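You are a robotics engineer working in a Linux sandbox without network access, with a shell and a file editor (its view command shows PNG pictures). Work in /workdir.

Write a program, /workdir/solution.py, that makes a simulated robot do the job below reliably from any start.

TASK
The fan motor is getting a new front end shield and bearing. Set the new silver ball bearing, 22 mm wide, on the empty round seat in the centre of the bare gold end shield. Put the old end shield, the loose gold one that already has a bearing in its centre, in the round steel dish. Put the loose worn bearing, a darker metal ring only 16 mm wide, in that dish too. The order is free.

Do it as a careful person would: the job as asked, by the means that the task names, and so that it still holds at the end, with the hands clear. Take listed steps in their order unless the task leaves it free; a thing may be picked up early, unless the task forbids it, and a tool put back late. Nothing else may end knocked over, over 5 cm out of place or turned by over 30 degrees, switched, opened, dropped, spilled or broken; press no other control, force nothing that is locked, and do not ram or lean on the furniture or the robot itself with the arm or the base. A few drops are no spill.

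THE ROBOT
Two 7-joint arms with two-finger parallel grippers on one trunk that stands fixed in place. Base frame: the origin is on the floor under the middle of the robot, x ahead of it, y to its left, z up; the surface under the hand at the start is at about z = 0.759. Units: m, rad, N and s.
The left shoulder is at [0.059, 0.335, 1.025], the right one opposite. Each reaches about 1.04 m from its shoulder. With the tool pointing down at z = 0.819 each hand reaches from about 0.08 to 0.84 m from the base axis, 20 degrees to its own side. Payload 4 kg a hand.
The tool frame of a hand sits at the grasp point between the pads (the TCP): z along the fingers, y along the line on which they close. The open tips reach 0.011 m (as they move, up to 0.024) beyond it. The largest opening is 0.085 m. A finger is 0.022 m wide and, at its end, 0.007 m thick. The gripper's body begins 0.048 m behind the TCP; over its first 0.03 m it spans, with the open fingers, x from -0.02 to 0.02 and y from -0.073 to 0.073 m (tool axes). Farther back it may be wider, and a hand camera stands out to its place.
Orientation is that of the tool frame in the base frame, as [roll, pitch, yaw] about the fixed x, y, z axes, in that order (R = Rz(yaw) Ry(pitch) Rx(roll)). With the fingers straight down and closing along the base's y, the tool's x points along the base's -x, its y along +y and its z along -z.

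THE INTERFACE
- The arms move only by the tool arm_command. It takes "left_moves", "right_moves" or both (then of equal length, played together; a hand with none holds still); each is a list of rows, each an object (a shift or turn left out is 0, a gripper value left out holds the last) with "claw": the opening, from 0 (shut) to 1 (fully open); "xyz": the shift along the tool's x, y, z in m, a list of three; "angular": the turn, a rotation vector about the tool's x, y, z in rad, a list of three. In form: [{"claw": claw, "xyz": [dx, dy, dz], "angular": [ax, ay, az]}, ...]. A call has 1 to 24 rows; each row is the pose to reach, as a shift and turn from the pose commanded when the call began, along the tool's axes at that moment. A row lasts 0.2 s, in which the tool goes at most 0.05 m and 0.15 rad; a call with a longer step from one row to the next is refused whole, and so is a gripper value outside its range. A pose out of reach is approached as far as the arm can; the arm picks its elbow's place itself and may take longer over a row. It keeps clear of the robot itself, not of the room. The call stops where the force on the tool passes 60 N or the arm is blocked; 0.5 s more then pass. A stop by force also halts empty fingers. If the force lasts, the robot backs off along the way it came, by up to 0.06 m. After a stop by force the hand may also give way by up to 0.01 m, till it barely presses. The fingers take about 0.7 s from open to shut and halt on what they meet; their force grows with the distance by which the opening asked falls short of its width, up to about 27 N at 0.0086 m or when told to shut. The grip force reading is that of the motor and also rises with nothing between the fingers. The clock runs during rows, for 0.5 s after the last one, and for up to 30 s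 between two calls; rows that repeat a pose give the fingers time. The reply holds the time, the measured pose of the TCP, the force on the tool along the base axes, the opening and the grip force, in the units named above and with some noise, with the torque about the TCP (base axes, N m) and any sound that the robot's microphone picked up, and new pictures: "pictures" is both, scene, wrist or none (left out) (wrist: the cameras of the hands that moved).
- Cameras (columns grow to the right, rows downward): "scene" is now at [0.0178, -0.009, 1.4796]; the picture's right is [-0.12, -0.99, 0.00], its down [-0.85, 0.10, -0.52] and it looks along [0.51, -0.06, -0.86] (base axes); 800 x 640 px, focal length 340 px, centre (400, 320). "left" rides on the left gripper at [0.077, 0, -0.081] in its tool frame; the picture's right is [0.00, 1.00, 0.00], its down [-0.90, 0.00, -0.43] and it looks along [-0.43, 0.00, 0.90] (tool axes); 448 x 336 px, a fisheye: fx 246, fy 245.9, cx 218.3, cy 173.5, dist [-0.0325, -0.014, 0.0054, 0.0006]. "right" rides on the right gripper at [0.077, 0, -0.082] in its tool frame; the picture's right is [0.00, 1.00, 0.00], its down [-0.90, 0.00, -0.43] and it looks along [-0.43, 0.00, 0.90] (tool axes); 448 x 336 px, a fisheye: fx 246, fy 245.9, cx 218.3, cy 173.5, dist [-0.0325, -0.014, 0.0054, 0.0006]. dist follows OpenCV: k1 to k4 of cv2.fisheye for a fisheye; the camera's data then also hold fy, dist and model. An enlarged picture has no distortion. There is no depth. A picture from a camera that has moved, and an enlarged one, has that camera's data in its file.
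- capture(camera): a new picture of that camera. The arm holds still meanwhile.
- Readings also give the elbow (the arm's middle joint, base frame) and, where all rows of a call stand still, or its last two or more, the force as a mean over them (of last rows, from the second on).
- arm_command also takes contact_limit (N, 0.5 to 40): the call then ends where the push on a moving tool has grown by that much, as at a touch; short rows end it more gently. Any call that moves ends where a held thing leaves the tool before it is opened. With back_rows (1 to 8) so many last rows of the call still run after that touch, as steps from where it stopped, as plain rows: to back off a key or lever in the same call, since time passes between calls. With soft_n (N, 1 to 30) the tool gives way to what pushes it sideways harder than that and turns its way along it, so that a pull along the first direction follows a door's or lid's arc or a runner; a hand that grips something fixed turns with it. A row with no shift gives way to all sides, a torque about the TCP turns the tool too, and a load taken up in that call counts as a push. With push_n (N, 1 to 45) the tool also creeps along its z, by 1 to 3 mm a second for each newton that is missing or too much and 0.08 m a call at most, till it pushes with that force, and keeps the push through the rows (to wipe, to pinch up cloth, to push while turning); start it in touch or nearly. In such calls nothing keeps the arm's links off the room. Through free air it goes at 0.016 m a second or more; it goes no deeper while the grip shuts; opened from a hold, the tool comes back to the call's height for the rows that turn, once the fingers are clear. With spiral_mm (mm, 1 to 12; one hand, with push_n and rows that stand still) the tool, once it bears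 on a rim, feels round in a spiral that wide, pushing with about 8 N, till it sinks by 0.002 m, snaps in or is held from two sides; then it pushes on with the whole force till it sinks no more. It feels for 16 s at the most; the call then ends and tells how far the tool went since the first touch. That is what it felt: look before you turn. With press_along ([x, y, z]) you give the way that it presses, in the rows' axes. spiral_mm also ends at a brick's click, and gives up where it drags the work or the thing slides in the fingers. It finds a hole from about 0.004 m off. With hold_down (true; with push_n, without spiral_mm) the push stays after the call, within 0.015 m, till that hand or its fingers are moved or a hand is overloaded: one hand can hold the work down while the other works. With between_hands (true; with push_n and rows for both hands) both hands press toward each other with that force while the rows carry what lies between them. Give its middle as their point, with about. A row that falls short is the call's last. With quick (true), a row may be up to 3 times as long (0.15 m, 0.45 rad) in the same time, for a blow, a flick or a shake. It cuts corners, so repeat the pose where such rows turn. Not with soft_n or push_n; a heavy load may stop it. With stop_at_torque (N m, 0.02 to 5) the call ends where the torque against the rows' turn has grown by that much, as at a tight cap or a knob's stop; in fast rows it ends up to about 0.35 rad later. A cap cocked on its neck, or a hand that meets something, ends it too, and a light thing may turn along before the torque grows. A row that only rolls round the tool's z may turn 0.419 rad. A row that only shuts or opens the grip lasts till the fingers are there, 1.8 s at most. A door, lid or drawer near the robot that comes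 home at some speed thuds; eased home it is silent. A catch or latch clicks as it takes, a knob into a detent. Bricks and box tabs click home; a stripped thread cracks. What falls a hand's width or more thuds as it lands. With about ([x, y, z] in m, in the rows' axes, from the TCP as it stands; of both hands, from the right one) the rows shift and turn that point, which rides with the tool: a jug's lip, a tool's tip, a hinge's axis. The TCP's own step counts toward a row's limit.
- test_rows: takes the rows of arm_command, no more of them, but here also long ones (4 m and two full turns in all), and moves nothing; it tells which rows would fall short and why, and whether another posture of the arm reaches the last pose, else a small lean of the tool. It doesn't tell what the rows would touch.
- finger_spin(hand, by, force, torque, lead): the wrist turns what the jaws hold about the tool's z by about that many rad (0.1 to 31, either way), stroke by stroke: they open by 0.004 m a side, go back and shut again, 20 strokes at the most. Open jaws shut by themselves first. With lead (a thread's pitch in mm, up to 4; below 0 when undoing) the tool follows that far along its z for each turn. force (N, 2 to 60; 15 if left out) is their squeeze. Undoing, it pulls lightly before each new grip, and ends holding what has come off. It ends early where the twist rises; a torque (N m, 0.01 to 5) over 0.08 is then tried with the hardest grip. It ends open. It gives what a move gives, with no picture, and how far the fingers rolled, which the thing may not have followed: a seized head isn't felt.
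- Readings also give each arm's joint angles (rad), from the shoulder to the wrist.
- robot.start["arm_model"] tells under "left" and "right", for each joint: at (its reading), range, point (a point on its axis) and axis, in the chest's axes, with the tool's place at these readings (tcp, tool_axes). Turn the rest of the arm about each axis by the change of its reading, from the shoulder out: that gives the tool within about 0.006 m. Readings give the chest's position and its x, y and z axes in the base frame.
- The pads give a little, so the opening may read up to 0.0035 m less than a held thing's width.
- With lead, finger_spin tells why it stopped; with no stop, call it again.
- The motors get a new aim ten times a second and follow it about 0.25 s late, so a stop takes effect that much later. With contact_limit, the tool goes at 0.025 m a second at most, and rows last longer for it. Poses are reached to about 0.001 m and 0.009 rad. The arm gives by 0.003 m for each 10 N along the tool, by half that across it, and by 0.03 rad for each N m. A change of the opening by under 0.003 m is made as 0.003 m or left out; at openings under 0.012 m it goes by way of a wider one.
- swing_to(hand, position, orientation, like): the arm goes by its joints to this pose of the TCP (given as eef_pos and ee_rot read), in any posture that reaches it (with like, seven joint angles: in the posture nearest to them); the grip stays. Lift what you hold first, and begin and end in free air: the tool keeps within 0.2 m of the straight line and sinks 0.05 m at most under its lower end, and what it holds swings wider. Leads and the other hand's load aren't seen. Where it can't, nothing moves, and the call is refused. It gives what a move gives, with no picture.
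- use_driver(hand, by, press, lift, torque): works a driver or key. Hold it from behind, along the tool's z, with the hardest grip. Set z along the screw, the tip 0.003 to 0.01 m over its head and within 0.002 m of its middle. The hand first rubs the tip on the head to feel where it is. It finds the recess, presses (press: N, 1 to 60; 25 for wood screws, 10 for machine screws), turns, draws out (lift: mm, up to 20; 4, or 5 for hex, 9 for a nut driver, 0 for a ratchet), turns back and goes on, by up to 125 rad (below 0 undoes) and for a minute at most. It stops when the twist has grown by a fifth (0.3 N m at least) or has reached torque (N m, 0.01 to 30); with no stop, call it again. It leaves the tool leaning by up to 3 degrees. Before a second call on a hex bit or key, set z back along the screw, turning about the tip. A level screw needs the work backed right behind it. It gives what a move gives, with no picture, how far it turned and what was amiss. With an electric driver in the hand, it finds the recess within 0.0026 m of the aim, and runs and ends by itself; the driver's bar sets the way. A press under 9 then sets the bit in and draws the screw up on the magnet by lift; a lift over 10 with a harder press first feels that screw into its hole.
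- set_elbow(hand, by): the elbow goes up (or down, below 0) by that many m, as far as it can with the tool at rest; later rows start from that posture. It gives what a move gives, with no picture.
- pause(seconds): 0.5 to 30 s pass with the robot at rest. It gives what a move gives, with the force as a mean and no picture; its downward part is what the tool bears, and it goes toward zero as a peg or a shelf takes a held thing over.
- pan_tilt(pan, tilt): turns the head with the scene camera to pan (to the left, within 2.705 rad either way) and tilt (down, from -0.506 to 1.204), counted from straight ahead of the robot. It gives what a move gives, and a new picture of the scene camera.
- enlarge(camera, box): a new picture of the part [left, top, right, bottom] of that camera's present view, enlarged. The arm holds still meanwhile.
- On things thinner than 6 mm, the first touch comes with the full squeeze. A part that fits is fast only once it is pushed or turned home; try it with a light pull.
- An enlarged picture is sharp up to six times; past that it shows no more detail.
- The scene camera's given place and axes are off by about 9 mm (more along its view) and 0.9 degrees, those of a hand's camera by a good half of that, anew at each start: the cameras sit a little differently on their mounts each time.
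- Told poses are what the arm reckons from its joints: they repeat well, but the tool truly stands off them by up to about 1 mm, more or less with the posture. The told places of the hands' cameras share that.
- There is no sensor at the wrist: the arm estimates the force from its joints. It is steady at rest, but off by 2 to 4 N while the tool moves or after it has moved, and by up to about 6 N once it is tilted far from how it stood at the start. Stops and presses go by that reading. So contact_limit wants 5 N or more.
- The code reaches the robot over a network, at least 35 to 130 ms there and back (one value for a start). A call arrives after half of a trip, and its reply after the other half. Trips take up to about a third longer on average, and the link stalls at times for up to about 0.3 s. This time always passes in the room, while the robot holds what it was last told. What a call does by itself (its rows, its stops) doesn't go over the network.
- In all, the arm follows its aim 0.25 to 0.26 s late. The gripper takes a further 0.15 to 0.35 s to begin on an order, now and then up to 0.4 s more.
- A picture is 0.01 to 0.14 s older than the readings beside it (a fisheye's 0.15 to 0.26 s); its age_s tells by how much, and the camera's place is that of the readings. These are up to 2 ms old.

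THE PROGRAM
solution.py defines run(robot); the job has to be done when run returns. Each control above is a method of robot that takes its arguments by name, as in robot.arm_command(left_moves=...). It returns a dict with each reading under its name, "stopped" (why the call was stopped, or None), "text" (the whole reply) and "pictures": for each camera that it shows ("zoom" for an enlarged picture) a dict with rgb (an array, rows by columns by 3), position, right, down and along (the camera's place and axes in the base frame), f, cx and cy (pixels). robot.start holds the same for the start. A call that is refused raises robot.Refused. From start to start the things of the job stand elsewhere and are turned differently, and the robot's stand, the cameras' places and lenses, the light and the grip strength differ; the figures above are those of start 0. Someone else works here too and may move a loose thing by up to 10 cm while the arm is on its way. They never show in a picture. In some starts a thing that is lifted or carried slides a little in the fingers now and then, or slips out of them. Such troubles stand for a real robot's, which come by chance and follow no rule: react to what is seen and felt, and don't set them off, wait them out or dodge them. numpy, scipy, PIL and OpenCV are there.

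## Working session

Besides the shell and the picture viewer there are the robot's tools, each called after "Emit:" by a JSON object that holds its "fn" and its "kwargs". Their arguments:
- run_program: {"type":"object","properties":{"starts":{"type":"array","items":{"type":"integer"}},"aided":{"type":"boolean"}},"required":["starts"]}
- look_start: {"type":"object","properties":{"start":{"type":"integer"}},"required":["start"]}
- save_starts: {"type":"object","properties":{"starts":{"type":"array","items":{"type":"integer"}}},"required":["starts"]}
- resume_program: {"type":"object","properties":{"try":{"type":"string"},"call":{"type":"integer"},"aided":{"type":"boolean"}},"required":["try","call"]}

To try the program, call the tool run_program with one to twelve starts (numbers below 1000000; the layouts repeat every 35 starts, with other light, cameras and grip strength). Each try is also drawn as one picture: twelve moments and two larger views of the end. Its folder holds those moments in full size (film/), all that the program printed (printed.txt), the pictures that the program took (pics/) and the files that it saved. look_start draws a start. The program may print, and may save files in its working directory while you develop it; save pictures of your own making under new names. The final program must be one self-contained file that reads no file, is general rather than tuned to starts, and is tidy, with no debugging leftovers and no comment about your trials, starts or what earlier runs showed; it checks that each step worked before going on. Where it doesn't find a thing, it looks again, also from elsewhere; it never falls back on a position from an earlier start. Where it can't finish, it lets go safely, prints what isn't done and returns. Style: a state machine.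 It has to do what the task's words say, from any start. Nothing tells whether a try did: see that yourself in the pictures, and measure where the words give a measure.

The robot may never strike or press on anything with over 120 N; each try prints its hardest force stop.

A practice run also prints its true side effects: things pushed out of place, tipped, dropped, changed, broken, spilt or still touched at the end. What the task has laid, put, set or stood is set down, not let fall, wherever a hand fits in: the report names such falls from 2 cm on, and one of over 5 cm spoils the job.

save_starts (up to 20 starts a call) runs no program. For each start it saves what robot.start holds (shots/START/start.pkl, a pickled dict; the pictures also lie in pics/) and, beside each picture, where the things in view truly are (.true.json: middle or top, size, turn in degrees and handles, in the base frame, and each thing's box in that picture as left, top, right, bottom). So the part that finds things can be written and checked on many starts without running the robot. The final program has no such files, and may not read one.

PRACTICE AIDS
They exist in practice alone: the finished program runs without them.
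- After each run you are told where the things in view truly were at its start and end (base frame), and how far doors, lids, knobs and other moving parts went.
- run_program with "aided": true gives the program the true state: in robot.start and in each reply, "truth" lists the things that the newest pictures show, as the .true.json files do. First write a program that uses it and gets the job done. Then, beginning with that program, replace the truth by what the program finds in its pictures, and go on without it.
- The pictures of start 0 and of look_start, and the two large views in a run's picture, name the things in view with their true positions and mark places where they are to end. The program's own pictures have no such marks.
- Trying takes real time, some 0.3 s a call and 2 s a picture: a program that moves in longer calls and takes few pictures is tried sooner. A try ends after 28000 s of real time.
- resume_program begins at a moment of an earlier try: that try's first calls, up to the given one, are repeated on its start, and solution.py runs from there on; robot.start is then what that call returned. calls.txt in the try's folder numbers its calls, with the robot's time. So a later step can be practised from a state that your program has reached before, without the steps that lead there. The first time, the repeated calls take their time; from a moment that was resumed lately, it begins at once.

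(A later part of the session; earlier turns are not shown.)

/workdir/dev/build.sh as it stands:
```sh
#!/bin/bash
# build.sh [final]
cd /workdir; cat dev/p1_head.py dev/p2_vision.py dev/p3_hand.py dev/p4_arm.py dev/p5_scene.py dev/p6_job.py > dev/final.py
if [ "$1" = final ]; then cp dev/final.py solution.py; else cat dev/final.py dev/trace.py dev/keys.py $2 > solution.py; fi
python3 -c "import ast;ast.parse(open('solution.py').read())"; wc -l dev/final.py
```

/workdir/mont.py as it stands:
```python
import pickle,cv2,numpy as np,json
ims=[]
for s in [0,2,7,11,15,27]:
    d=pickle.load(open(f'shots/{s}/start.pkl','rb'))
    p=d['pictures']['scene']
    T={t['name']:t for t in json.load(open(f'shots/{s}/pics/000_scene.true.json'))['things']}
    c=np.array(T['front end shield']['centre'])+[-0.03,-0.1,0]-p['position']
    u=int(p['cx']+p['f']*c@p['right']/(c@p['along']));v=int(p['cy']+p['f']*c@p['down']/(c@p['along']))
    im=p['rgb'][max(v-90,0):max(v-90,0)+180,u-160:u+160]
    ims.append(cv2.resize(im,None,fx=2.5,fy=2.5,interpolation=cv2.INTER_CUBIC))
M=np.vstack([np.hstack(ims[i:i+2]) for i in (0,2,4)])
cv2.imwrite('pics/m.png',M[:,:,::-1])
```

```bash
cd /workdir; cp dev/final.py solution.py; ls runs/011_start11 | head -20; grep -v '^   #' runs/011_start11/log.txt | cut -c1-200 | head -230
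```

```text
calls.txt
film
film.png
log.txt
pics
printed.txt
solution.py
v007.pkl
v009.pkl
v012.pkl
v015.pkl
v018.pkl
v021.pkl
v024.pkl
v027.pkl
v031.pkl
v039.pkl
v042.pkl
v048.pkl
v051.pkl
== PREPARE None t0 #0
== SURVEY None t11 #3
   view v007 scene [0.72  0.163 0.76 ] 0.22
   view v009 scene [ 0.72  -0.171  0.76 ] 0.22
   see dish
   see dish [ 0.6308 -0.249   0.7657] q0.82 sl1 err [ 3.8 -9.   5.7] tilt 0
   see old end shield [0.7481 0.0432 0.76  ] q0.66 sl0 err [ 8.1 -7.8 -0. ] tilt 0
   see old end shield [0.7481 0.0432 0.76  ] q0.63 sl0 err [ 8.1 -7.8 -0. ] tilt 0
   see bare end shield [0.6023 0.0215 0.76  ] q0.91 sl0 err [ 7.3 -8.5  0. ] tilt 0
   see bare end shield [0.6022 0.0215 0.76  ] q0.91 sl0 err [ 7.2 -8.5  0. ] tilt 0 [ 0.9029 -0.2613  0.76  ] q0.38 sl0 err [ 307.9 -291.3   -0. ] tilt 0
   see new bearing [0.5697 0.1399 0.76  ] q0.81 sl0 err [ 5.7 -8.1 -0. ] tilt 0
   see new bearing
   see worn bearing [0.7326 0.134  0.76  ] q0.77 sl0 err [ 5.6 -8.  -0. ] tilt 0
   see worn bearing
== CALIBRATE None t16 #9
   view v012 left [0.57  0.14  0.767] 0.051
   mount [ 0.   0.1 -6.9] [-0.01 -0.   -0.  ] misfit 0.00 err [ 3.1 -1.5 -0. ] tilt 0
   view v015 left [0.567 0.147 0.767] 0.036
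   mount [ 0.4  0.7 -6.2] [-0.39 -0.06 -0.01] misfit 0.09 err [ 0.7 -0.7 -0. ] tilt 0
   view v018 left [0.565 0.147 0.767] 0.036
   mount [-1.  2. -6.] [-0.36  0.32 -0.04] misfit 0.09 err [-0.6 -0.8 -0. ] tilt 0
   view v021 left [0.563 0.147 0.767] 0.036
   mount [-0.8  1.8 -5.9] [-0.4   0.28  0.02] misfit 0.10 err [-0.6 -0.7 -0.1] tilt 0
== CHOOSE None t46 #21
== INSPECT worn bearing t46 #21
   view v024 left [ 0.624 -0.241  0.808] 0.114
   see dish [ 0.6273 -0.2403  0.76  ] q0.96 sl0 err [ 0.3 -0.3 -0. ] tilt 0
   view v027 left [0.726 0.141 0.766] 0.048
   see worn bearing [0.7263 0.1414 0.76  ] q0.97 sl0 err [-0.7 -0.6  0. ] tilt 0
== GRASP worn bearing t57 #27
   grasp plan worn bearing cost 10.0 open 0.030 [0.72   0.1406 0.7869] tilt 33 az 7
   view v031 left [0.726 0.141 0.766] 0.02
   see worn bearing [0.7266 0.1416 0.76  ] q0.91 sl0 err [-0.4 -0.4  0. ] tilt 0
== CARRY worn bearing t70 #34
   release plan worn bearing cost 0.0 open 0.026 [ 0.6498 -0.2627  0.8011] tilt 33 az -45
   INJECTED drop worn bearing 0.081 [ 0.663  -0.1678  0.815 ]
   !! Dropped ()
== RECOVER worn bearing t77 #35
== CHOOSE worn bearing t78 #36
== INSPECT worn bearing t78 #36
   view v039 left [ 0.627 -0.24   0.802] 0.114
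   see dish [ 0.6275 -0.2405  0.76  ] q0.96 sl0 err [ 0.5 -0.5 -0. ] tilt 0
   view v042 left [ 0.664 -0.168  0.766] 0.048
   see worn bearing [ 0.665  -0.1687  0.76  ] q0.91 sl0 err [-1.  -0.7  0. ] tilt 180
== GRASP worn bearing t84 #42
   grasp plan worn bearing cost 74.3 open 0.030 [ 0.6636 -0.164   0.7871] tilt 30 az -74
== INSPECT worn bearing t93 #45
   view v048 left [ 0.627 -0.24   0.802] 0.114
   see dish [ 0.6264 -0.2406  0.76  ] q0.95 sl0 err [ 0.4 -0.6 -0. ] tilt 0
   view v051 left [ 0.665 -0.169  0.766] 0.048
   see worn bearing [ 0.6651 -0.1688  0.76  ] q0.98 sl0 err [-0.9 -0.8  0. ] tilt 180
== GRASP worn bearing t100 #51
   grasp plan worn bearing cost 73.1 open 0.030 [ 0.6604 -0.1674  0.7871] tilt 30 az -17
   view v055 left [ 0.665 -0.169  0.766] 0.02
   see worn bearing [ 0.6653 -0.1686  0.76  ] q0.99 sl0 err [-0.7 -0.6  0. ] tilt 180
== INSPECT worn bearing t119 #62
   view v065 left [ 0.626 -0.241  0.802] 0.114
   see dish [ 0.6312 -0.2379  0.76  ] q0.96 sl0 err [ 0.2  0.1 -0. ] tilt 0
   view v068 left [ 0.665 -0.169  0.766] 0.048
   see worn bearing [ 0.6648 -0.1688  0.76  ] q0.78 sl0 err [-1.2 -0.8  0. ] tilt 180
== GRASP worn bearing t126 #68
   grasp plan worn bearing cost 73.5 open 0.030 [ 0.6599 -0.1647  0.7869] tilt 33 az -40
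   view v072 left [ 0.665 -0.169  0.766] 0.02
   see worn bearing [ 0.6653 -0.1685  0.76  ] q0.62 sl0 err [-0.7 -0.5  0. ] tilt 180
== INSPECT worn bearing t137 #74
   view v077 left [ 0.631 -0.238  0.802] 0.114
   see dish [ 0.6078 -0.2178  0.76  ] q0.96 sl0 err [ 0.8 -0.8 -0. ] tilt 0
   view v080 left [ 0.665 -0.169  0.766] 0.048
   see worn bearing [ 0.6651 -0.1687  0.76  ] q0.57 sl0 err [-0.9 -0.7  0. ] tilt 180
== GRASP worn bearing t144 #80
   grasp plan worn bearing cost 73.4 open 0.030 [ 0.664  -0.1674  0.7873] tilt 23 az -51
   view v084 left [ 0.665 -0.169  0.766] 0.02
   see worn bearing [ 0.6651 -0.1687  0.76  ] q0.69 sl0 err [-0.9 -0.7  0. ] tilt 180
== INSPECT worn bearing t155 #86
   view v089 left [ 0.608 -0.218  0.802] 0.114
   see dish [ 0.6071 -0.2173  0.76  ] q0.98 sl0 err [ 0.1 -0.3  0. ] tilt 0
   view v092 left [ 0.665 -0.169  0.766] 0.048
   see worn bearing [ 0.6649 -0.1687  0.76  ] q0.53 sl0 err [-1.1 -0.7  0. ] tilt 180
== GRASP worn bearing t162 #92
   grasp plan worn bearing cost 75.0 open 0.030 [ 0.6616 -0.1691  0.7872] tilt 26 az 6
== INSPECT worn bearing t171 #95
   view v098 left [ 0.607 -0.217  0.802] 0.114
   see dish [ 0.6046 -0.2142  0.76  ] q0.97 sl0 err [ 0.6 -0.2  0. ] tilt 0
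   view v101 left [ 0.665 -0.169  0.766] 0.048
   see worn bearing [ 0.6649 -0.1684  0.76  ] q0.56 sl0 err [-1.1 -0.4  0. ] tilt 180
== GRASP worn bearing t179 #101
   grasp plan worn bearing cost 80.8 open 0.030 [ 0.6659 -0.1605  0.7866] tilt 37 az -97
== INSPECT worn bearing t189 #104
   view v107 left [ 0.605 -0.214  0.802] 0.114
   see dish [ 0.6028 -0.2128  0.76  ] q0.97 sl0 err [-0.2 -0.8  0. ] tilt 0
   view v110 left [ 0.665 -0.168  0.766] 0.048
   see worn bearing [ 0.665  -0.1685  0.76  ] q0.58 sl0 err [-1.  -0.5  0. ] tilt 180
== GRASP worn bearing t197 #110
   grasp plan worn bearing cost 80.6 open 0.030 [ 0.6604 -0.1671  0.7871] tilt 30 az -17
   view v114 left [ 0.665 -0.169  0.766] 0.02
   see worn bearing
== INSPECT worn bearing t207 #115
   view v118 left [ 0.603 -0.213  0.802] 0.114
   see dish [ 0.6049 -0.2123  0.76  ] q0.96 sl0 err [ 0.9 -0.3 -0. ] tilt 0
   view v121 left [ 0.665 -0.169  0.766] 0.048
   see worn bearing [ 0.6646 -0.1689  0.7648] q0.54 sl0 err [-1.4 -0.9  4.8] tilt 180
== CHOOSE worn bearing t214 #121
== INSPECT old end shield t214 #121
   view v124 left [ 0.605 -0.212  0.802] 0.114
   see dish [ 0.6046 -0.2126  0.76  ] q0.98 sl0 err [ 0.6 -0.6  0. ] tilt 0
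   view v127 left [0.742 0.051 0.784] 0.085
   see old end shield [0.7394 0.0507 0.76  ] q0.90 sl0 err [-0.6 -0.3 -0. ] tilt 0
== GRASP old end shield t223 #127
   grasp plan old end shield cost 11.5 open 0.085 [0.7346 0.0545 0.7878] tilt 33 az -38
   view v131 left [0.739 0.051 0.784] 0.057
   see old end shield [0.7394 0.0506 0.76  ] q0.88 sl0 err [-0.6 -0.4  0. ] tilt 0
== CARRY old end shield t236 #134
   release plan old end shield cost 0.6 open 0.080 [ 0.5918 -0.1998  0.8023] tilt 33 az -45
   INJECTED drop old end shield 0.105 [ 0.592  -0.1086  0.815 ]
   !! Dropped ()
== RECOVER old end shield t243 #135
== CHOOSE old end shield t244 #136
== INSPECT old end shield t244 #136
   view v139 left [ 0.605 -0.213  0.802] 0.114
   see dish [ 0.6048 -0.2123  0.76  ] q0.98 sl0 err [ 0.8 -0.3  0. ] tilt 0
   view v142 left [ 0.592 -0.109  0.784] 0.085
   see old end shield
   see old end shield
   view v145 left [ 0.592 -0.109  0.784] 0.085
   see old end shield
   see old end shield
   !! Missing ('old end shield',)
== SEARCH old end shield t267 #145
   view v148 left [ 0.642 -0.059  0.76 ] 0.135
   see old end shield
   view v151 left [ 0.642 -0.159  0.76 ] 0.135
   see old end shield
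   view v154 left [ 0.542 -0.059  0.76 ] 0.135
   see old end shield
   view v157 left [ 0.542 -0.159  0.76 ] 0.135
   see old end shield
   view v162 scene [0.72 0.17 0.76] 0.22
   view v164 scene [ 0.72  -0.166  0.76 ] 0.22
   see old end shield
   see old end shield
   view v167 left [0.55  0.248 0.76 ] 0.135
   see old end shield
   view v170 left [0.55  0.084 0.76 ] 0.135
   see old end shield
   view v173 left [ 0.55 -0.08  0.76] 0.135
   see old end shield
   view v176 left [ 0.55  -0.244  0.76 ] 0.135
   see old end shield
   view v179 left [0.7   0.248 0.76 ] 0.135
   see old end shield
   view v182 left [0.7   0.084 0.76 ] 0.135
   see old end shield
   view v185 left [ 0.7  -0.08  0.76] 0.135
   see old end shield
   view v188 left [ 0.7   -0.244  0.76 ] 0.135
   see old end shield
   view v191 left [0.85  0.248 0.76 ] 0.135
   see old end shield
   view v194 left [0.85  0.084 0.76 ] 0.135
   see old end shield
   view v197 left [ 0.85 -0.08  0.76] 0.135
   see old end shield
   view v200 left [ 0.85  -0.244  0.76 ] 0.135
   see old end shield
   view v205 scene [0.72 0.17 0.76] 0.22
   view v207 scene [ 0.72  -0.166  0.76 ] 0.22
   see old end shield
   see old end shield
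== CHOOSE old end shield t395 #207
== INSPECT new bearing t395 #207
   view v210 left [0.596 0.029 0.784] 0.085
   see bare end shield [0.5968 0.0315 0.76  ] q0.89 sl0 err [-0.2 -0.5 -0. ] tilt 0
   view v213 left [0.563 0.147 0.767] 0.051
   see new bearing [0.5635 0.1472 0.76  ] q1.00 sl0 err [-0.5 -0.8 -0. ] tilt 0
== GRASP new bearing t419 #213
   grasp plan new bearing cost 2.5 open 0.036 [0.5635 0.1471 0.7866] tilt 13 az -20
   view v217 left [0.564 0.147 0.767] 0.023
   see new bearing [0.5635 0.1469 0.76  ] q0.98 sl0 err [-0.5 -1.1 -0. ] tilt 0
== CARRY new bearing t430 #220
   release plan new bearing cost 7.0 open 0.032 [0.5969 0.0314 0.7936] tilt 13 az -29
   INJECTED drop new bearing 0.045 [0.5898 0.075  0.815 ]
   !! Dropped ()
== RECOVER new bearing t435 #221
== CHOOSE new bearing t436 #222
== INSPECT new bearing t436 #222
   view v225 left [0.597 0.031 0.784] 0.085
   see bare end shield [0.5967 0.0315 0.76  ] q0.88 sl0 err [-0.3 -0.5  0. ] tilt 0
   view v227 left [0.59  0.075 0.767] 0.031
   see new bearing
   view v230 left [0.59  0.075 0.767] 0.051
   see new bearing
   see new bearing [0.5895 0.1005 0.7668] q0.61 sl22 err [-0.5  1.5  6.8] tilt 180
== GRASP new bearing t444 #230
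   grasp plan new bearing cost 6.5 open 0.036 [0.5876 0.0907 0.7914] tilt 13 az -70
   view v234 left [0.589 0.098 0.773] 0.023
   see new bearing [0.589 0.099 0.76 ] q0.63 sl0 err [-1. -0.  0.] tilt 180
== INSPECT new bearing t464 #241
   view v244 left [0.597 0.032 0.784] 0.085
   see bare end shield [0.5968 0.0316 0.76  ] q0.88 sl0 err [-0.2 -0.4 -0. ] tilt 0
   view v247 left [0.589 0.099 0.767] 0.051
   see new bearing
   see new bearing
   view v250 left [0.589 0.099 0.767] 0.051
   see new bearing
   see new bearing
   !! Missing ('new bearing',)
== SEARCH new bearing t477 #250
   view v253 left [0.639 0.149 0.76 ] 0.101
   see new bearing [0.5991 0.0996 0.76  ] q0.59 sl0 err [-0.9 -0.4 -0. ] tilt 180
   view v256 left [0.599 0.1   0.767] 0.051
   see new bearing
   see new bearing
   view v259 left [0.639 0.049 0.76 ] 0.101
   see new bearing [0.6    0.0998 0.76  ] q0.69 sl0 err [-0.  -0.2  0. ] tilt 180
   view v262 left [0.6   0.1   0.767] 0.051
   see new bearing
   see new bearing
   view v265 left [0.539 0.149 0.76 ] 0.101
   see new bearing [0.5993 0.0997 0.76  ] q0.62 sl0 err [-0.7 -0.3 -0. ] tilt 180
   view v268 left [0.599 0.1   0.767] 0.051
   see new bearing [0.5991 0.0995 0.7653] q0.62 sl0 err [-0.9 -0.5  5.3] tilt 180
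== CHOOSE new bearing t504 #268
== INSPECT new bearing t504 #268
   view v271 left [0.597 0.032 0.784] 0.085
   see bare end shield [0.5967 0.0315 0.76  ] q0.88 sl0 err [-0.3 -0.5 -0. ] tilt 0
   view v274 left [0.599 0.099 0.772] 0.051
   see new bearing
   see new bearing
   view v277 left [0.599 0.099 0.772] 0.051
   see new bearing
```

```bash
cd /workdir; cat dev/mont.py; cd runs/011_start11; python3 ../../dev/mont.py 4 v042.pkl v142.pkl v154.pkl v213.pkl v230.pkl v234.pkl v247.pkl v256.pkl; grep -v '^   #' log.txt | cut -c1-200 | sed -n 230,300p
```

```text
import pickle,cv2,numpy as np,glob,sys,os
def mont(files,out,cols=6,size=266):
    ims=[]
    for f in files:
        im=pickle.load(open(f,'rb'))['pic']['rgb']
        k=size/max(im.shape[:2]); im=cv2.resize(im,None,fx=k,fy=k,interpolation=cv2.INTER_AREA)
        c=np.zeros((size,size,3),np.uint8); c[:im.shape[0],:im.shape[1]]=im[:size,:size]
        cv2.putText(c,f.split('/')[-2].split('_')[1][5:]+' '+os.path.basename(f)[:-4],(3,12),0,0.42,(255,0,0),1); ims.append(c)
    while len(ims)%cols: ims.append(np.zeros_like(ims[0]))
    cv2.imwrite(out,np.vstack([np.hstack(ims[i:i+cols]) for i in range(0,len(ims),cols)])[:,:,::-1])
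if __name__=='__main__':
    mont(sys.argv[2:],'pics/m.png',int(sys.argv[1]),1596//int(sys.argv[1]))
   see new bearing
   see new bearing
   !! Missing ('new bearing',)
== SEARCH new bearing t516 #277
   view v280 left [0.649 0.149 0.76 ] 0.101
   see new bearing [0.5995 0.0998 0.76  ] q0.49 sl0 err [-0.5 -0.2 -0. ] tilt 180
   view v283 left [0.6   0.1   0.767] 0.051
   see new bearing
   see new bearing
   view v286 left [0.649 0.049 0.76 ] 0.101
   see new bearing [0.5999 0.1003 0.76  ] q0.66 sl0 err [-0.1  0.3 -0. ] tilt 180
   view v289 left [0.6   0.1   0.767] 0.051
   see new bearing
   see new bearing [0.5982 0.0987 0.7669] q0.61 sl12 err [-1.8 -1.3  6.9] tilt 180
== CHOOSE new bearing t533 #289
== INSPECT new bearing t533 #289
   view v292 left [0.597 0.031 0.784] 0.085
   see bare end shield [0.597  0.0315 0.76  ] q0.87 sl0 err [-0.  -0.5 -0. ] tilt 0
   view v295 left [0.599 0.1   0.774] 0.051
   see new bearing
   see new bearing
   see new bearing
   view v298 left [0.599 0.1   0.774] 0.051
   see new bearing
   see new bearing
   see new bearing
   !! Missing ('new bearing',)
== SEARCH new bearing t546 #298
   view v301 left [0.648 0.149 0.76 ] 0.101
   see new bearing [0.5994 0.1001 0.76  ] q0.54 sl0 err [-0.6  0.1  0. ] tilt 180
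   view v304 left [0.599 0.1   0.767] 0.051
   see new bearing
   see new bearing
   view v307 left [0.648 0.049 0.76 ] 0.101
   see new bearing [0.5996 0.0999 0.76  ] q0.61 sl0 err [-0.4 -0.1  0. ] tilt 180
   view v310 left [0.6   0.1   0.767] 0.051
   see new bearing
   see new bearing
   view v313 left [0.548 0.149 0.76 ] 0.101
   see new bearing [0.5993 0.0996 0.76  ] q0.63 sl0 err [-0.7 -0.4 -0. ] tilt 180
   view v316 left [0.599 0.1   0.767] 0.051
   see new bearing
   see new bearing
   view v319 left [0.548 0.049 0.76 ] 0.101
   see new bearing [0.5997 0.0996 0.76  ] q0.61 sl0 err [-0.3 -0.4 -0. ] tilt 180
   view v322 left [0.6   0.1   0.767] 0.051
   see new bearing [0.5992 0.0995 0.7661] q0.61 sl1 err [-0.8 -0.5  6.1] tilt 180
== CHOOSE new bearing t580 #322
== INSPECT new bearing t580 #322
   view v325 left [0.597 0.032 0.784] 0.085
   see bare end shield [0.5967 0.0313 0.76  ] q0.91 sl0 err [-0.3 -0.7  0. ] tilt 0
   view v328 left [0.599 0.099 0.773] 0.051
   see new bearing
   see new bearing
   view v331 left [0.599 0.099 0.773] 0.051
   see new bearing
   see new bearing
   !! Missing ('new bearing',)
== SEARCH new bearing t591 #331
   view v334 left [0.649 0.149 0.76 ] 0.101
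   see new bearing [0.5994 0.1    0.76  ] q0.54 sl0 err [-0.6 -0.  -0. ] tilt 180
   view v337 left [0.599 0.1   0.767] 0.051
   see new bearing
   see new bearing
   view v340 left [0.649 0.049 0.76 ] 0.101
   see new bearing [0.6  0.1  0.76] q0.61 sl0 err [0. 0. 0.] tilt 180
   view v343 left [0.6   0.1   0.767] 0.051
   see new bearing
   see new bearing
   view v346 left [0.549 0.149 0.76 ] 0.101
   see new bearing [0.5995 0.0996 0.76  ] q0.68 sl0 err [-0.5 -0.4  0. ] tilt 180Traceback (most recent call last):
  File "/workdir/runs/011_start11/../../dev/mont.py", line 12, in <module>
    mont(sys.argv[2:],'pics/m.png',int(sys.argv[1]),1596//int(sys.argv[1]))
    ~~~~^^^^^^^^^^^^^^^^^^^^^^^^^^^^^^^^^^^^^^^^^^^^^^^^^^^^^^^^^^^^^^^^^^^
  File "/workdir/runs/011_start11/../../dev/mont.py", line 8, in mont
    cv2.putText(c,f.split('/')[-2].split('_')[1][5:]+' '+os.path.basename(f)[:-4],(3,12),0,0.42,(255,0,0),1); ims.append(c)
                  ~~~~~~~~~~~~^^^^
IndexError: list index out of range
```

View /workdir/pics/m.png

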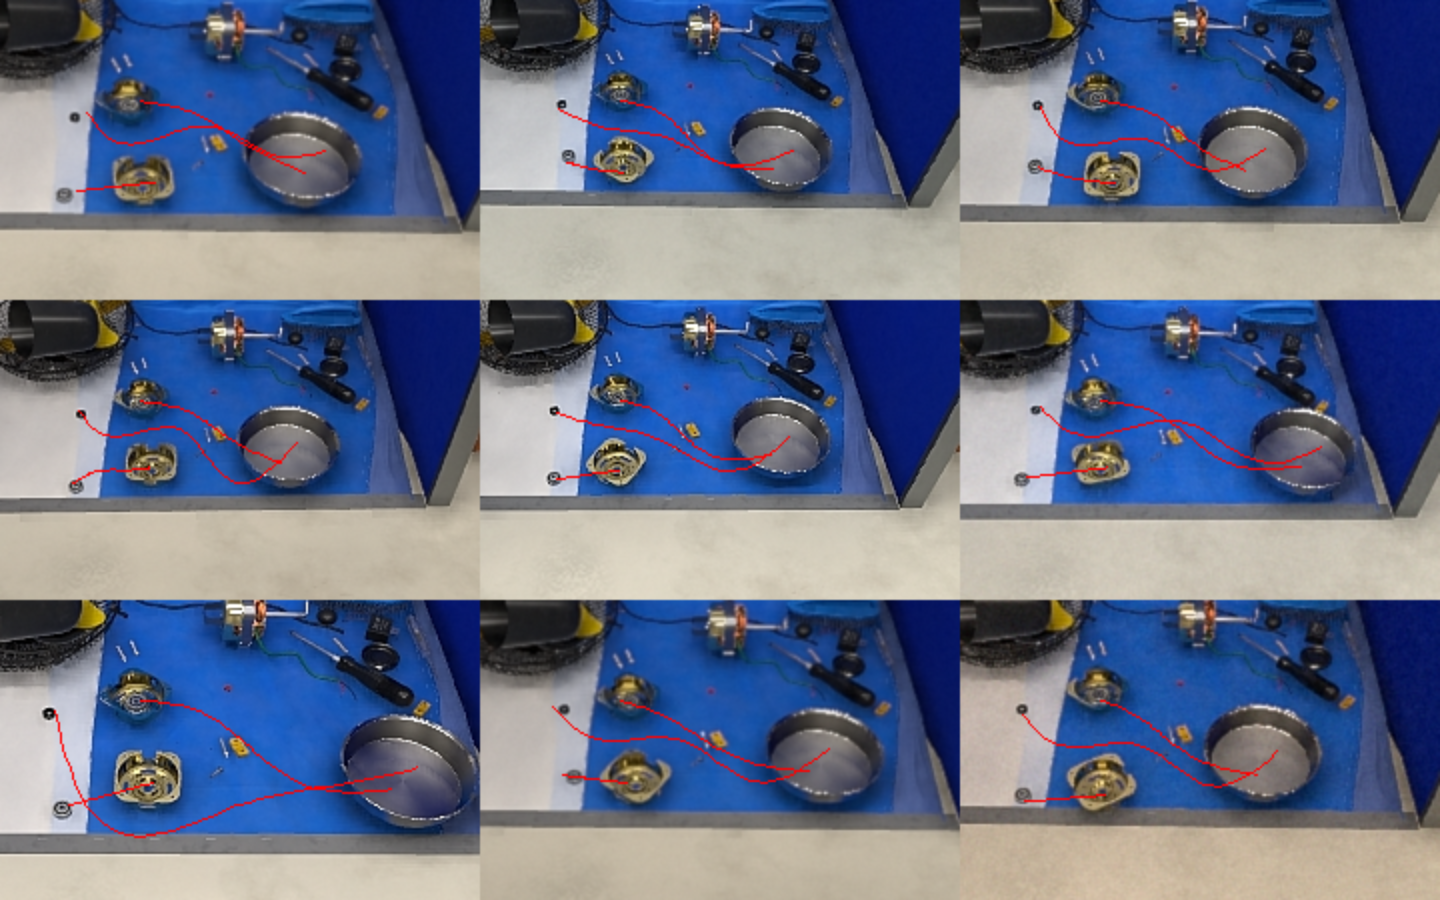

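```bash
cd /workdir; r=runs/011_start11; python3 dev/mont.py 4 $r/v042.pkl $r/v142.pkl $r/v154.pkl $r/v213.pkl $r/v230.pkl $r/v234.pkl $r/v247.pkl $r/v256.pkl
```

```text
(no output)
```

View /workdir/pics/m.png

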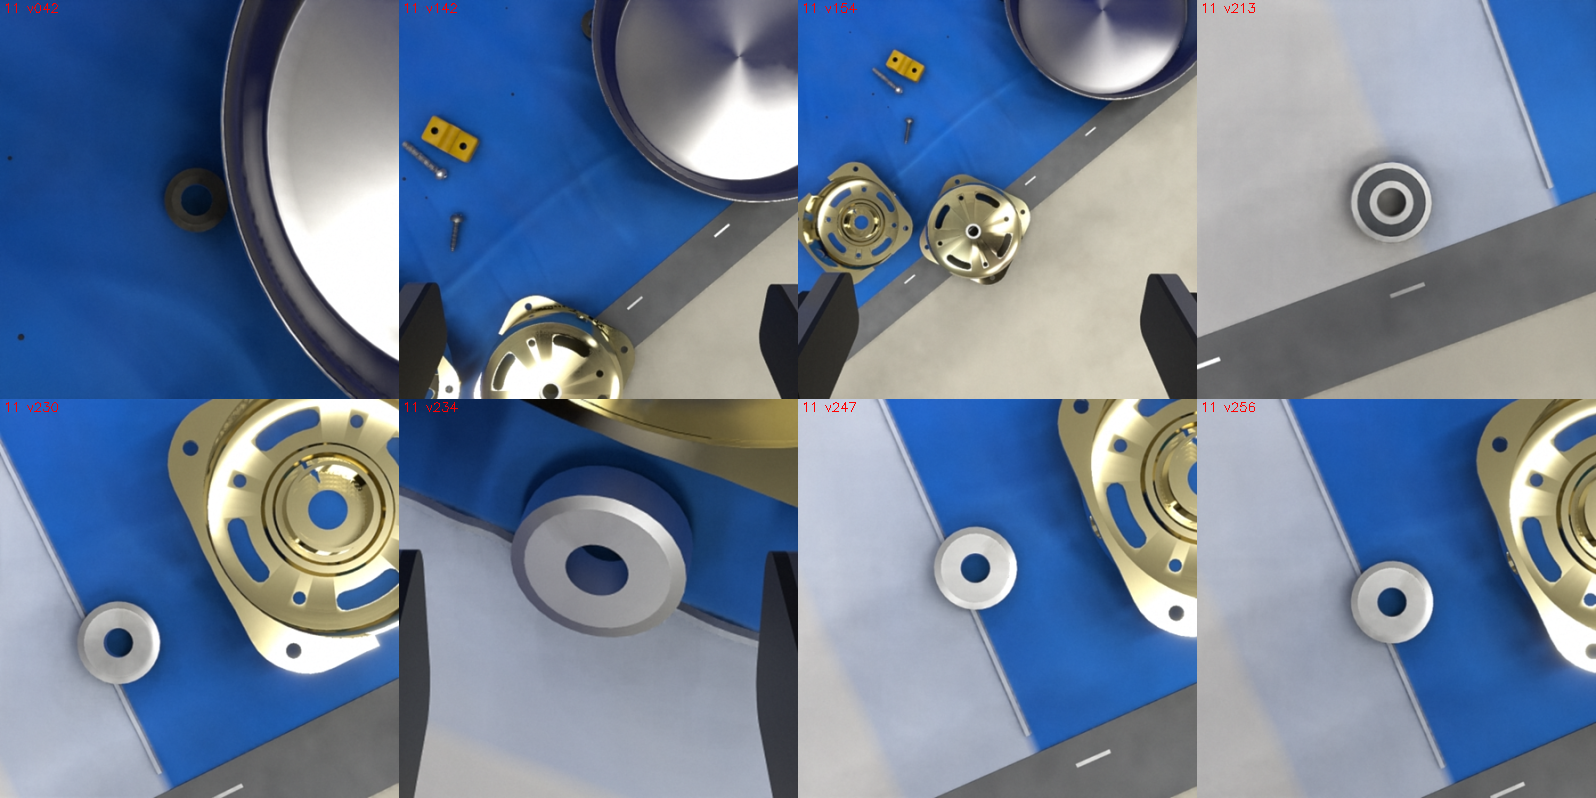

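```bash
cd /workdir; for s in 12 13 18; do echo "#### $s"; grep -v '^   #' runs/011_start$s/log.txt | awk '/INJECTED drop old/{f=1} f' | grep -v '^   see [a-z ]*$' | grep -v 'view v.* 0.135' | grep -v CHOOSE | cut -c1-150 | head -48; done
```

```text
#### 12
   INJECTED drop old end shield 0.085 [ 0.7665 -0.1028  0.815 ]
   !! Dropped ()
== RECOVER old end shield t116 #59
== INSPECT old end shield t117 #60
   view v063 left [ 0.715 -0.17   0.802] 0.114
   see dish [ 0.7147 -0.1701  0.76  ] q0.96 sl0 err [-0.3 -0.1 -0. ] tilt 0
   view v066 left [ 0.767 -0.103  0.784] 0.085
   see old end shield [ 0.7926 -0.077   0.76  ] q0.84 sl0 err [-0.4  0.  -0. ] tilt 0
== GRASP old end shield t123 #66
   grasp plan old end shield cost 64.0 open 0.085 [ 0.7923 -0.0767  0.7878] tilt 30 az -39
   view v070 left [ 0.793 -0.077  0.784] 0.057
   see old end shield [ 0.7926 -0.0771  0.7596] q0.88 sl0 err [-0.4 -0.1 -0.4] tilt 0
== INSPECT old end shield t134 #72
   view v075 left [ 0.715 -0.17   0.802] 0.114
   see dish [ 0.7125 -0.1691  0.76  ] q0.98 sl0 err [ 0.5 -0.1 -0. ] tilt 0
   view v078 left [ 0.792 -0.077  0.784] 0.085
   see old end shield [ 0.7924 -0.0768  0.76  ] q0.82 sl0 err [-0.6  0.2 -0. ] tilt 0
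== GRASP old end shield t141 #78
   grasp plan old end shield cost 62.3 open 0.085 [ 0.7877 -0.0729  0.7878] tilt 33 az -39
   view v082 left [ 0.792 -0.077  0.784] 0.057
   see old end shield [ 0.7925 -0.0769  0.76  ] q0.79 sl0 err [-0.5  0.1 -0. ] tilt 0
== INSPECT old end shield t153 #84
   view v087 left [ 0.713 -0.169  0.802] 0.114
   see dish [ 0.7088 -0.1647  0.76  ] q0.97 sl0 err [-0.2  0.3 -0. ] tilt 0
   view v090 left [ 0.793 -0.077  0.784] 0.085
   see old end shield [ 0.7923 -0.0769  0.7593] q0.93 sl0 err [-0.7  0.1 -0.7] tilt 0
== GRASP old end shield t160 #90
   grasp plan old end shield cost 76.1 open 0.085 [ 0.792  -0.0766  0.787 ] tilt 30 az -39
   view v094 left [ 0.792 -0.077  0.783] 0.057
   see old end shield [ 0.7926 -0.0769  0.76  ] q0.84 sl0 err [-0.4  0.1 -0. ] tilt 0
== INSPECT old end shield t179 #101
   view v104 left [ 0.709 -0.165  0.802] 0.114
   see dish [ 0.6892 -0.1711  0.76  ] q0.94 sl0 err [ 0.2 -0.1 -0. ] tilt 0
   view v107 left [ 0.793 -0.077  0.784] 0.085
   see old end shield [ 0.7722 -0.1112  0.7594] q0.86 sl1 err [-0.8 -0.2 -0.6] tilt 0
== GRASP old end shield t186 #107
   grasp plan old end shield cost 74.0 open 0.085 [ 0.7675 -0.1062  0.7872] tilt 36 az -46
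   view v111 left [ 0.773 -0.111  0.783] 0.057
   see old end shield [ 0.7725 -0.1114  0.76  ] q0.76 sl0 err [-0.5 -0.4 -0. ] tilt 0
== INSPECT old end shield t207 #116
   view v119 left [ 0.689 -0.171  0.802] 0.114
   see dish [ 0.6903 -0.1711  0.76  ] q0.97 sl0 err [ 0.3 -0.1  0. ] tilt 0
   view v122 left [ 0.773 -0.111  0.784] 0.085
   see old end shield [ 0.774 -0.111  0.759] q0.88 sl1 err [-0. -0. -1.] tilt 0
== GRASP old end shield t214 #122
   grasp plan old end shield cost 72.9 open 0.085 [ 0.7735 -0.1105  0.7868] tilt 30 az -46
   view v126 left [ 0.774 -0.111  0.783] 0.057
   see old end shield [ 0.7737 -0.1111  0.76  ] q0.76 sl0 err [-0.3 -0.1 -0. ] tilt 0
#### 13
   INJECTED drop old end shield 0.07 [ 0.6676 -0.1236  0.815 ]
   !! Dropped ()
== RECOVER old end shield t112 #55
== INSPECT old end shield t113 #56
   view v059 left [ 0.616 -0.17   0.802] 0.114
   see dish [ 0.6158 -0.17    0.76  ] q0.81 sl0 err [ 0.8 -0.  -0. ] tilt 0
   view v061 left [ 0.667 -0.124  0.784] 0.065
   view v064 left [ 0.667 -0.124  0.784] 0.085
   view v067 left [ 0.667 -0.124  0.784] 0.085
   !! Missing ('old end shield',)
== SEARCH old end shield t143 #67
   view v084 scene [0.72  0.171 0.76 ] 0.22
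   view v086 scene [ 0.72  -0.163  0.76 ] 0.22
   see old end shield [ 0.6904 -0.128   0.7762] q0.51 sl3 err [ 25.4  -5.  -25.8] tilt 0
   view v090 left [ 0.69  -0.127  0.8  ] 0.085
   see old end shield [ 0.6681 -0.1271  0.77  ] q0.45 sl1 err [  3.1  -4.1 -32. ] tilt 0
   view v114 left [ 0.668 -0.127  0.794] 0.085
   view v134 scene [0.72  0.171 0.76 ] 0.22
   view v136 scene [ 0.72  -0.163  0.76 ] 0.22
   see old end shield [ 0.6915 -0.1274  0.7753] q0.54 sl2 err [ 26.5  -4.4 -26.7] tilt 0
   view v140 left [ 0.691 -0.127  0.799] 0.085
== INSPECT worn bearing t335 #140
   view v143 left [ 0.616 -0.17   0.802] 0.114
   see dish [ 0.6159 -0.1701  0.76  ] q0.81 sl0 err [ 0.9 -0.1 -0. ] tilt 0
   view v145 left [ 0.586 -0.141  0.78 ] 0.028
   see worn bearing [ 0.586  -0.1413  0.774 ] q0.78 sl0 err [-0.  -0.3 -0. ] tilt 180
== INSPECT new bearing t360 #145
   view v148 left [0.596 0.031 0.784] 0.085
   see bare end shield [0.5954 0.0299 0.76  ] q0.94 sl0 err [ 0.4 -0.1  0. ] tilt 0
   view v151 left [0.609 0.112 0.767] 0.051
   see new bearing [0.6091 0.1121 0.76  ] q0.94 sl0 err [0.1 0.1 0. ] tilt 0
== GRASP new bearing t368 #151
   grasp plan new bearing cost 2.5 open 0.036 [0.6091 0.1121 0.7866] tilt 13 az -22
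   view v155 left [0.609 0.112 0.767] 0.023
   see new bearing [0.609  0.1121 0.76  ] q0.99 sl0 err [-0.   0.1 -0. ] tilt 0
== CARRY new bearing t383 #161
   release plan new bearing cost 6.9 open 0.032 [0.5958 0.0296 0.7936] tilt 12 az -30
   INJECTED drop new bearing 0.022 [0.5987 0.0506 0.815 ]
   !! Dropped ()
== RECOVER new bearing t387 #162
== INSPECT new bearing t388 #163
   view v166 left [0.595 0.03  0.784] 0.085
   see bare end shield [0.595 0.03  0.76 ] q0.89 sl0 err [ 0. -0.  0.] tilt 0
   view v168 left [0.599 0.05  0.767] 0.031
   see new bearing [0.5996 0.0508 0.7625] q0.84 sl5 err [0.6 0.8 0.5] tilt 15
== GRASP new bearing t393 #168
   grasp plan new bearing cost 54.4 open 0.036 [0.6012 0.0538 0.7892] tilt 15 az 19
   view v172 left [0.6   0.051 0.769] 0.023
#### 18
   INJECTED drop old end shield 0.025 [ 0.7231 -0.1475  0.815 ]
   !! Dropped ()
== RECOVER old end shield t112 #56
== INSPECT old end shield t113 #57
   view v060 left [ 0.716 -0.171  0.802] 0.114
   see dish [ 0.7164 -0.1704  0.76  ] q0.92 sl0 err [ 1.4 -0.4  0. ] tilt 0
   view v062 left [ 0.723 -0.149  0.784] 0.065
   see old end shield [ 0.7249 -0.1462  0.774 ] q0.59 sl0 err [0.9 0.8 2. ] tilt 10
== INSPECT worn bearing t117 #62
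   view v065 left [ 0.716 -0.17   0.802] 0.114
   see dish [ 0.7162 -0.1705  0.76  ] q0.91 sl0 err [ 1.2 -0.5  0. ] tilt 0
   view v067 left [ 0.712 -0.154  0.78 ] 0.028
   view v070 left [ 0.712 -0.154  0.78 ] 0.048
   view v073 left [ 0.712 -0.154  0.78 ] 0.048
   !! Missing ('worn bearing',)
== SEARCH worn bearing t130 #73
   view v076 left [ 0.762 -0.104  0.76 ] 0.098
   view v079 left [ 0.762 -0.204  0.76 ] 0.098
   view v082 left [ 0.662 -0.104  0.76 ] 0.098
   view v085 left [ 0.662 -0.204  0.76 ] 0.098
   view v090 scene [0.72  0.167 0.76 ] 0.22
   view v092 scene [ 0.72  -0.167  0.76 ] 0.22
   see worn bearing [0.9277 0.1988 0.76  ] q0.51 sl0 err [215.7 351.8 -14. ] tilt 0 [0.7009 0.0494 0.7672] q0.50 sl0 err [-11.1 202.4  -6.8] tilt 0
   view v096 left [0.928 0.199 0.766] 0.048
   view v099 left [0.701 0.049 0.773] 0.048
   see worn bearing [0.7008 0.0496 0.7672] q0.48 sl0 err [-11.2 202.6  -6.8] tilt 0 [ 0.8223 -0.2986  0.76  ] q0.44 sl0 err [ 110.3 -145.6  -14. ] til
   view v102 left [0.701 0.05  0.773] 0.048
   view v105 left [ 0.822 -0.299  0.766] 0.048
   view v109 left [0.55  0.244 0.76 ] 0.098
   view v112 left [0.55  0.081 0.76 ] 0.098
   view v115 left [ 0.55  -0.081  0.76 ] 0.098
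   view v118 left [ 0.55  -0.244  0.76 ] 0.098
   view v121 left [0.7   0.244 0.76 ] 0.098
   view v124 left [0.7   0.081 0.76 ] 0.098
   view v127 left [ 0.7   -0.081  0.76 ] 0.098
   view v130 left [ 0.7   -0.244  0.76 ] 0.098
   view v133 left [0.85  0.244 0.76 ] 0.098
   view v136 left [0.85  0.081 0.76 ] 0.098
   view v139 left [ 0.85  -0.081  0.76 ] 0.098
   view v142 left [ 0.85  -0.244  0.76 ] 0.098
   view v147 scene [0.72  0.167 0.76 ] 0.22
   view v149 scene [ 0.72  -0.167  0.76 ] 0.22
   see worn bearing [0.9096 0.2336 0.76  ] q0.53 sl0 err [197.6 386.6 -14. ] tilt 0 [0.9048 0.2186 0.76  ] q0.51 sl0 err [192.8 371.6 -14. ] tilt 0
   view v153 left [0.91  0.234 0.766] 0.048
   view v156 left [0.905 0.219 0.766] 0.048
   see worn bearing [ 0.762  -0.0711  0.76  ] q0.49 sl0 err [ 50.   81.9 -14. ] tilt 0 [0.7001 0.0501 0.7672] q0.44 sl0 err [-11.9 203.1  -6.8] tilt 0
   view v159 left [ 0.762 -0.071  0.766] 0.048
   view v162 left [0.7   0.05  0.773] 0.048
```

```bash
cd /workdir; dev/build.sh dev; cat dev/summ.py
```

```text
1057 dev/final.py
import sys,glob,re,collections,numpy as np
Q=collections.defaultdict(list); miss=collections.defaultdict(list); E=collections.defaultdict(list)
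for f in sorted(sum((glob.glob(a+'/log.txt') for a in sys.argv[1:]),[])):
    st=''; r=f.split('/')[1]; v=''; mis=''
    for l in open(f):
        if l.startswith('=='): st=l.split()[1]
        if l.startswith('   view'): v=l.split()[1]
        if l.startswith('   mount'): mis=l.strip()
        m=re.match(r'   see (\w+)[a-z ]*(\[.*?\])? ?(q[\d.]+)?',l)
        if m and st!='SURVEY':
            if m.group(3):
                z=float(m.group(2).strip('[]').split()[2]); k=(st,m.group(1),'up' if z>0.764 else 'bench'); Q[k].append(float(m.group(3)[1:]))
                e=re.search(r'err \[(.*?)\]',l)
                if e: E[k].append([float(x) for x in e.group(1).split()])
            else: miss[(st,m.group(1))].append(r[4:]+':'+v)
    print(r,mis)
for k in sorted(Q):
    e=np.array(E[k]) if E[k] else np.zeros((1,3))
    print(k,len(Q[k]),'q min %.2f med %.2f'%(min(Q[k]),np.median(Q[k])),'err mean',np.round(e.mean(0),1),'max',np.round(abs(e).max(0),1))
for k in miss: print('MISS',k,miss[k])
```

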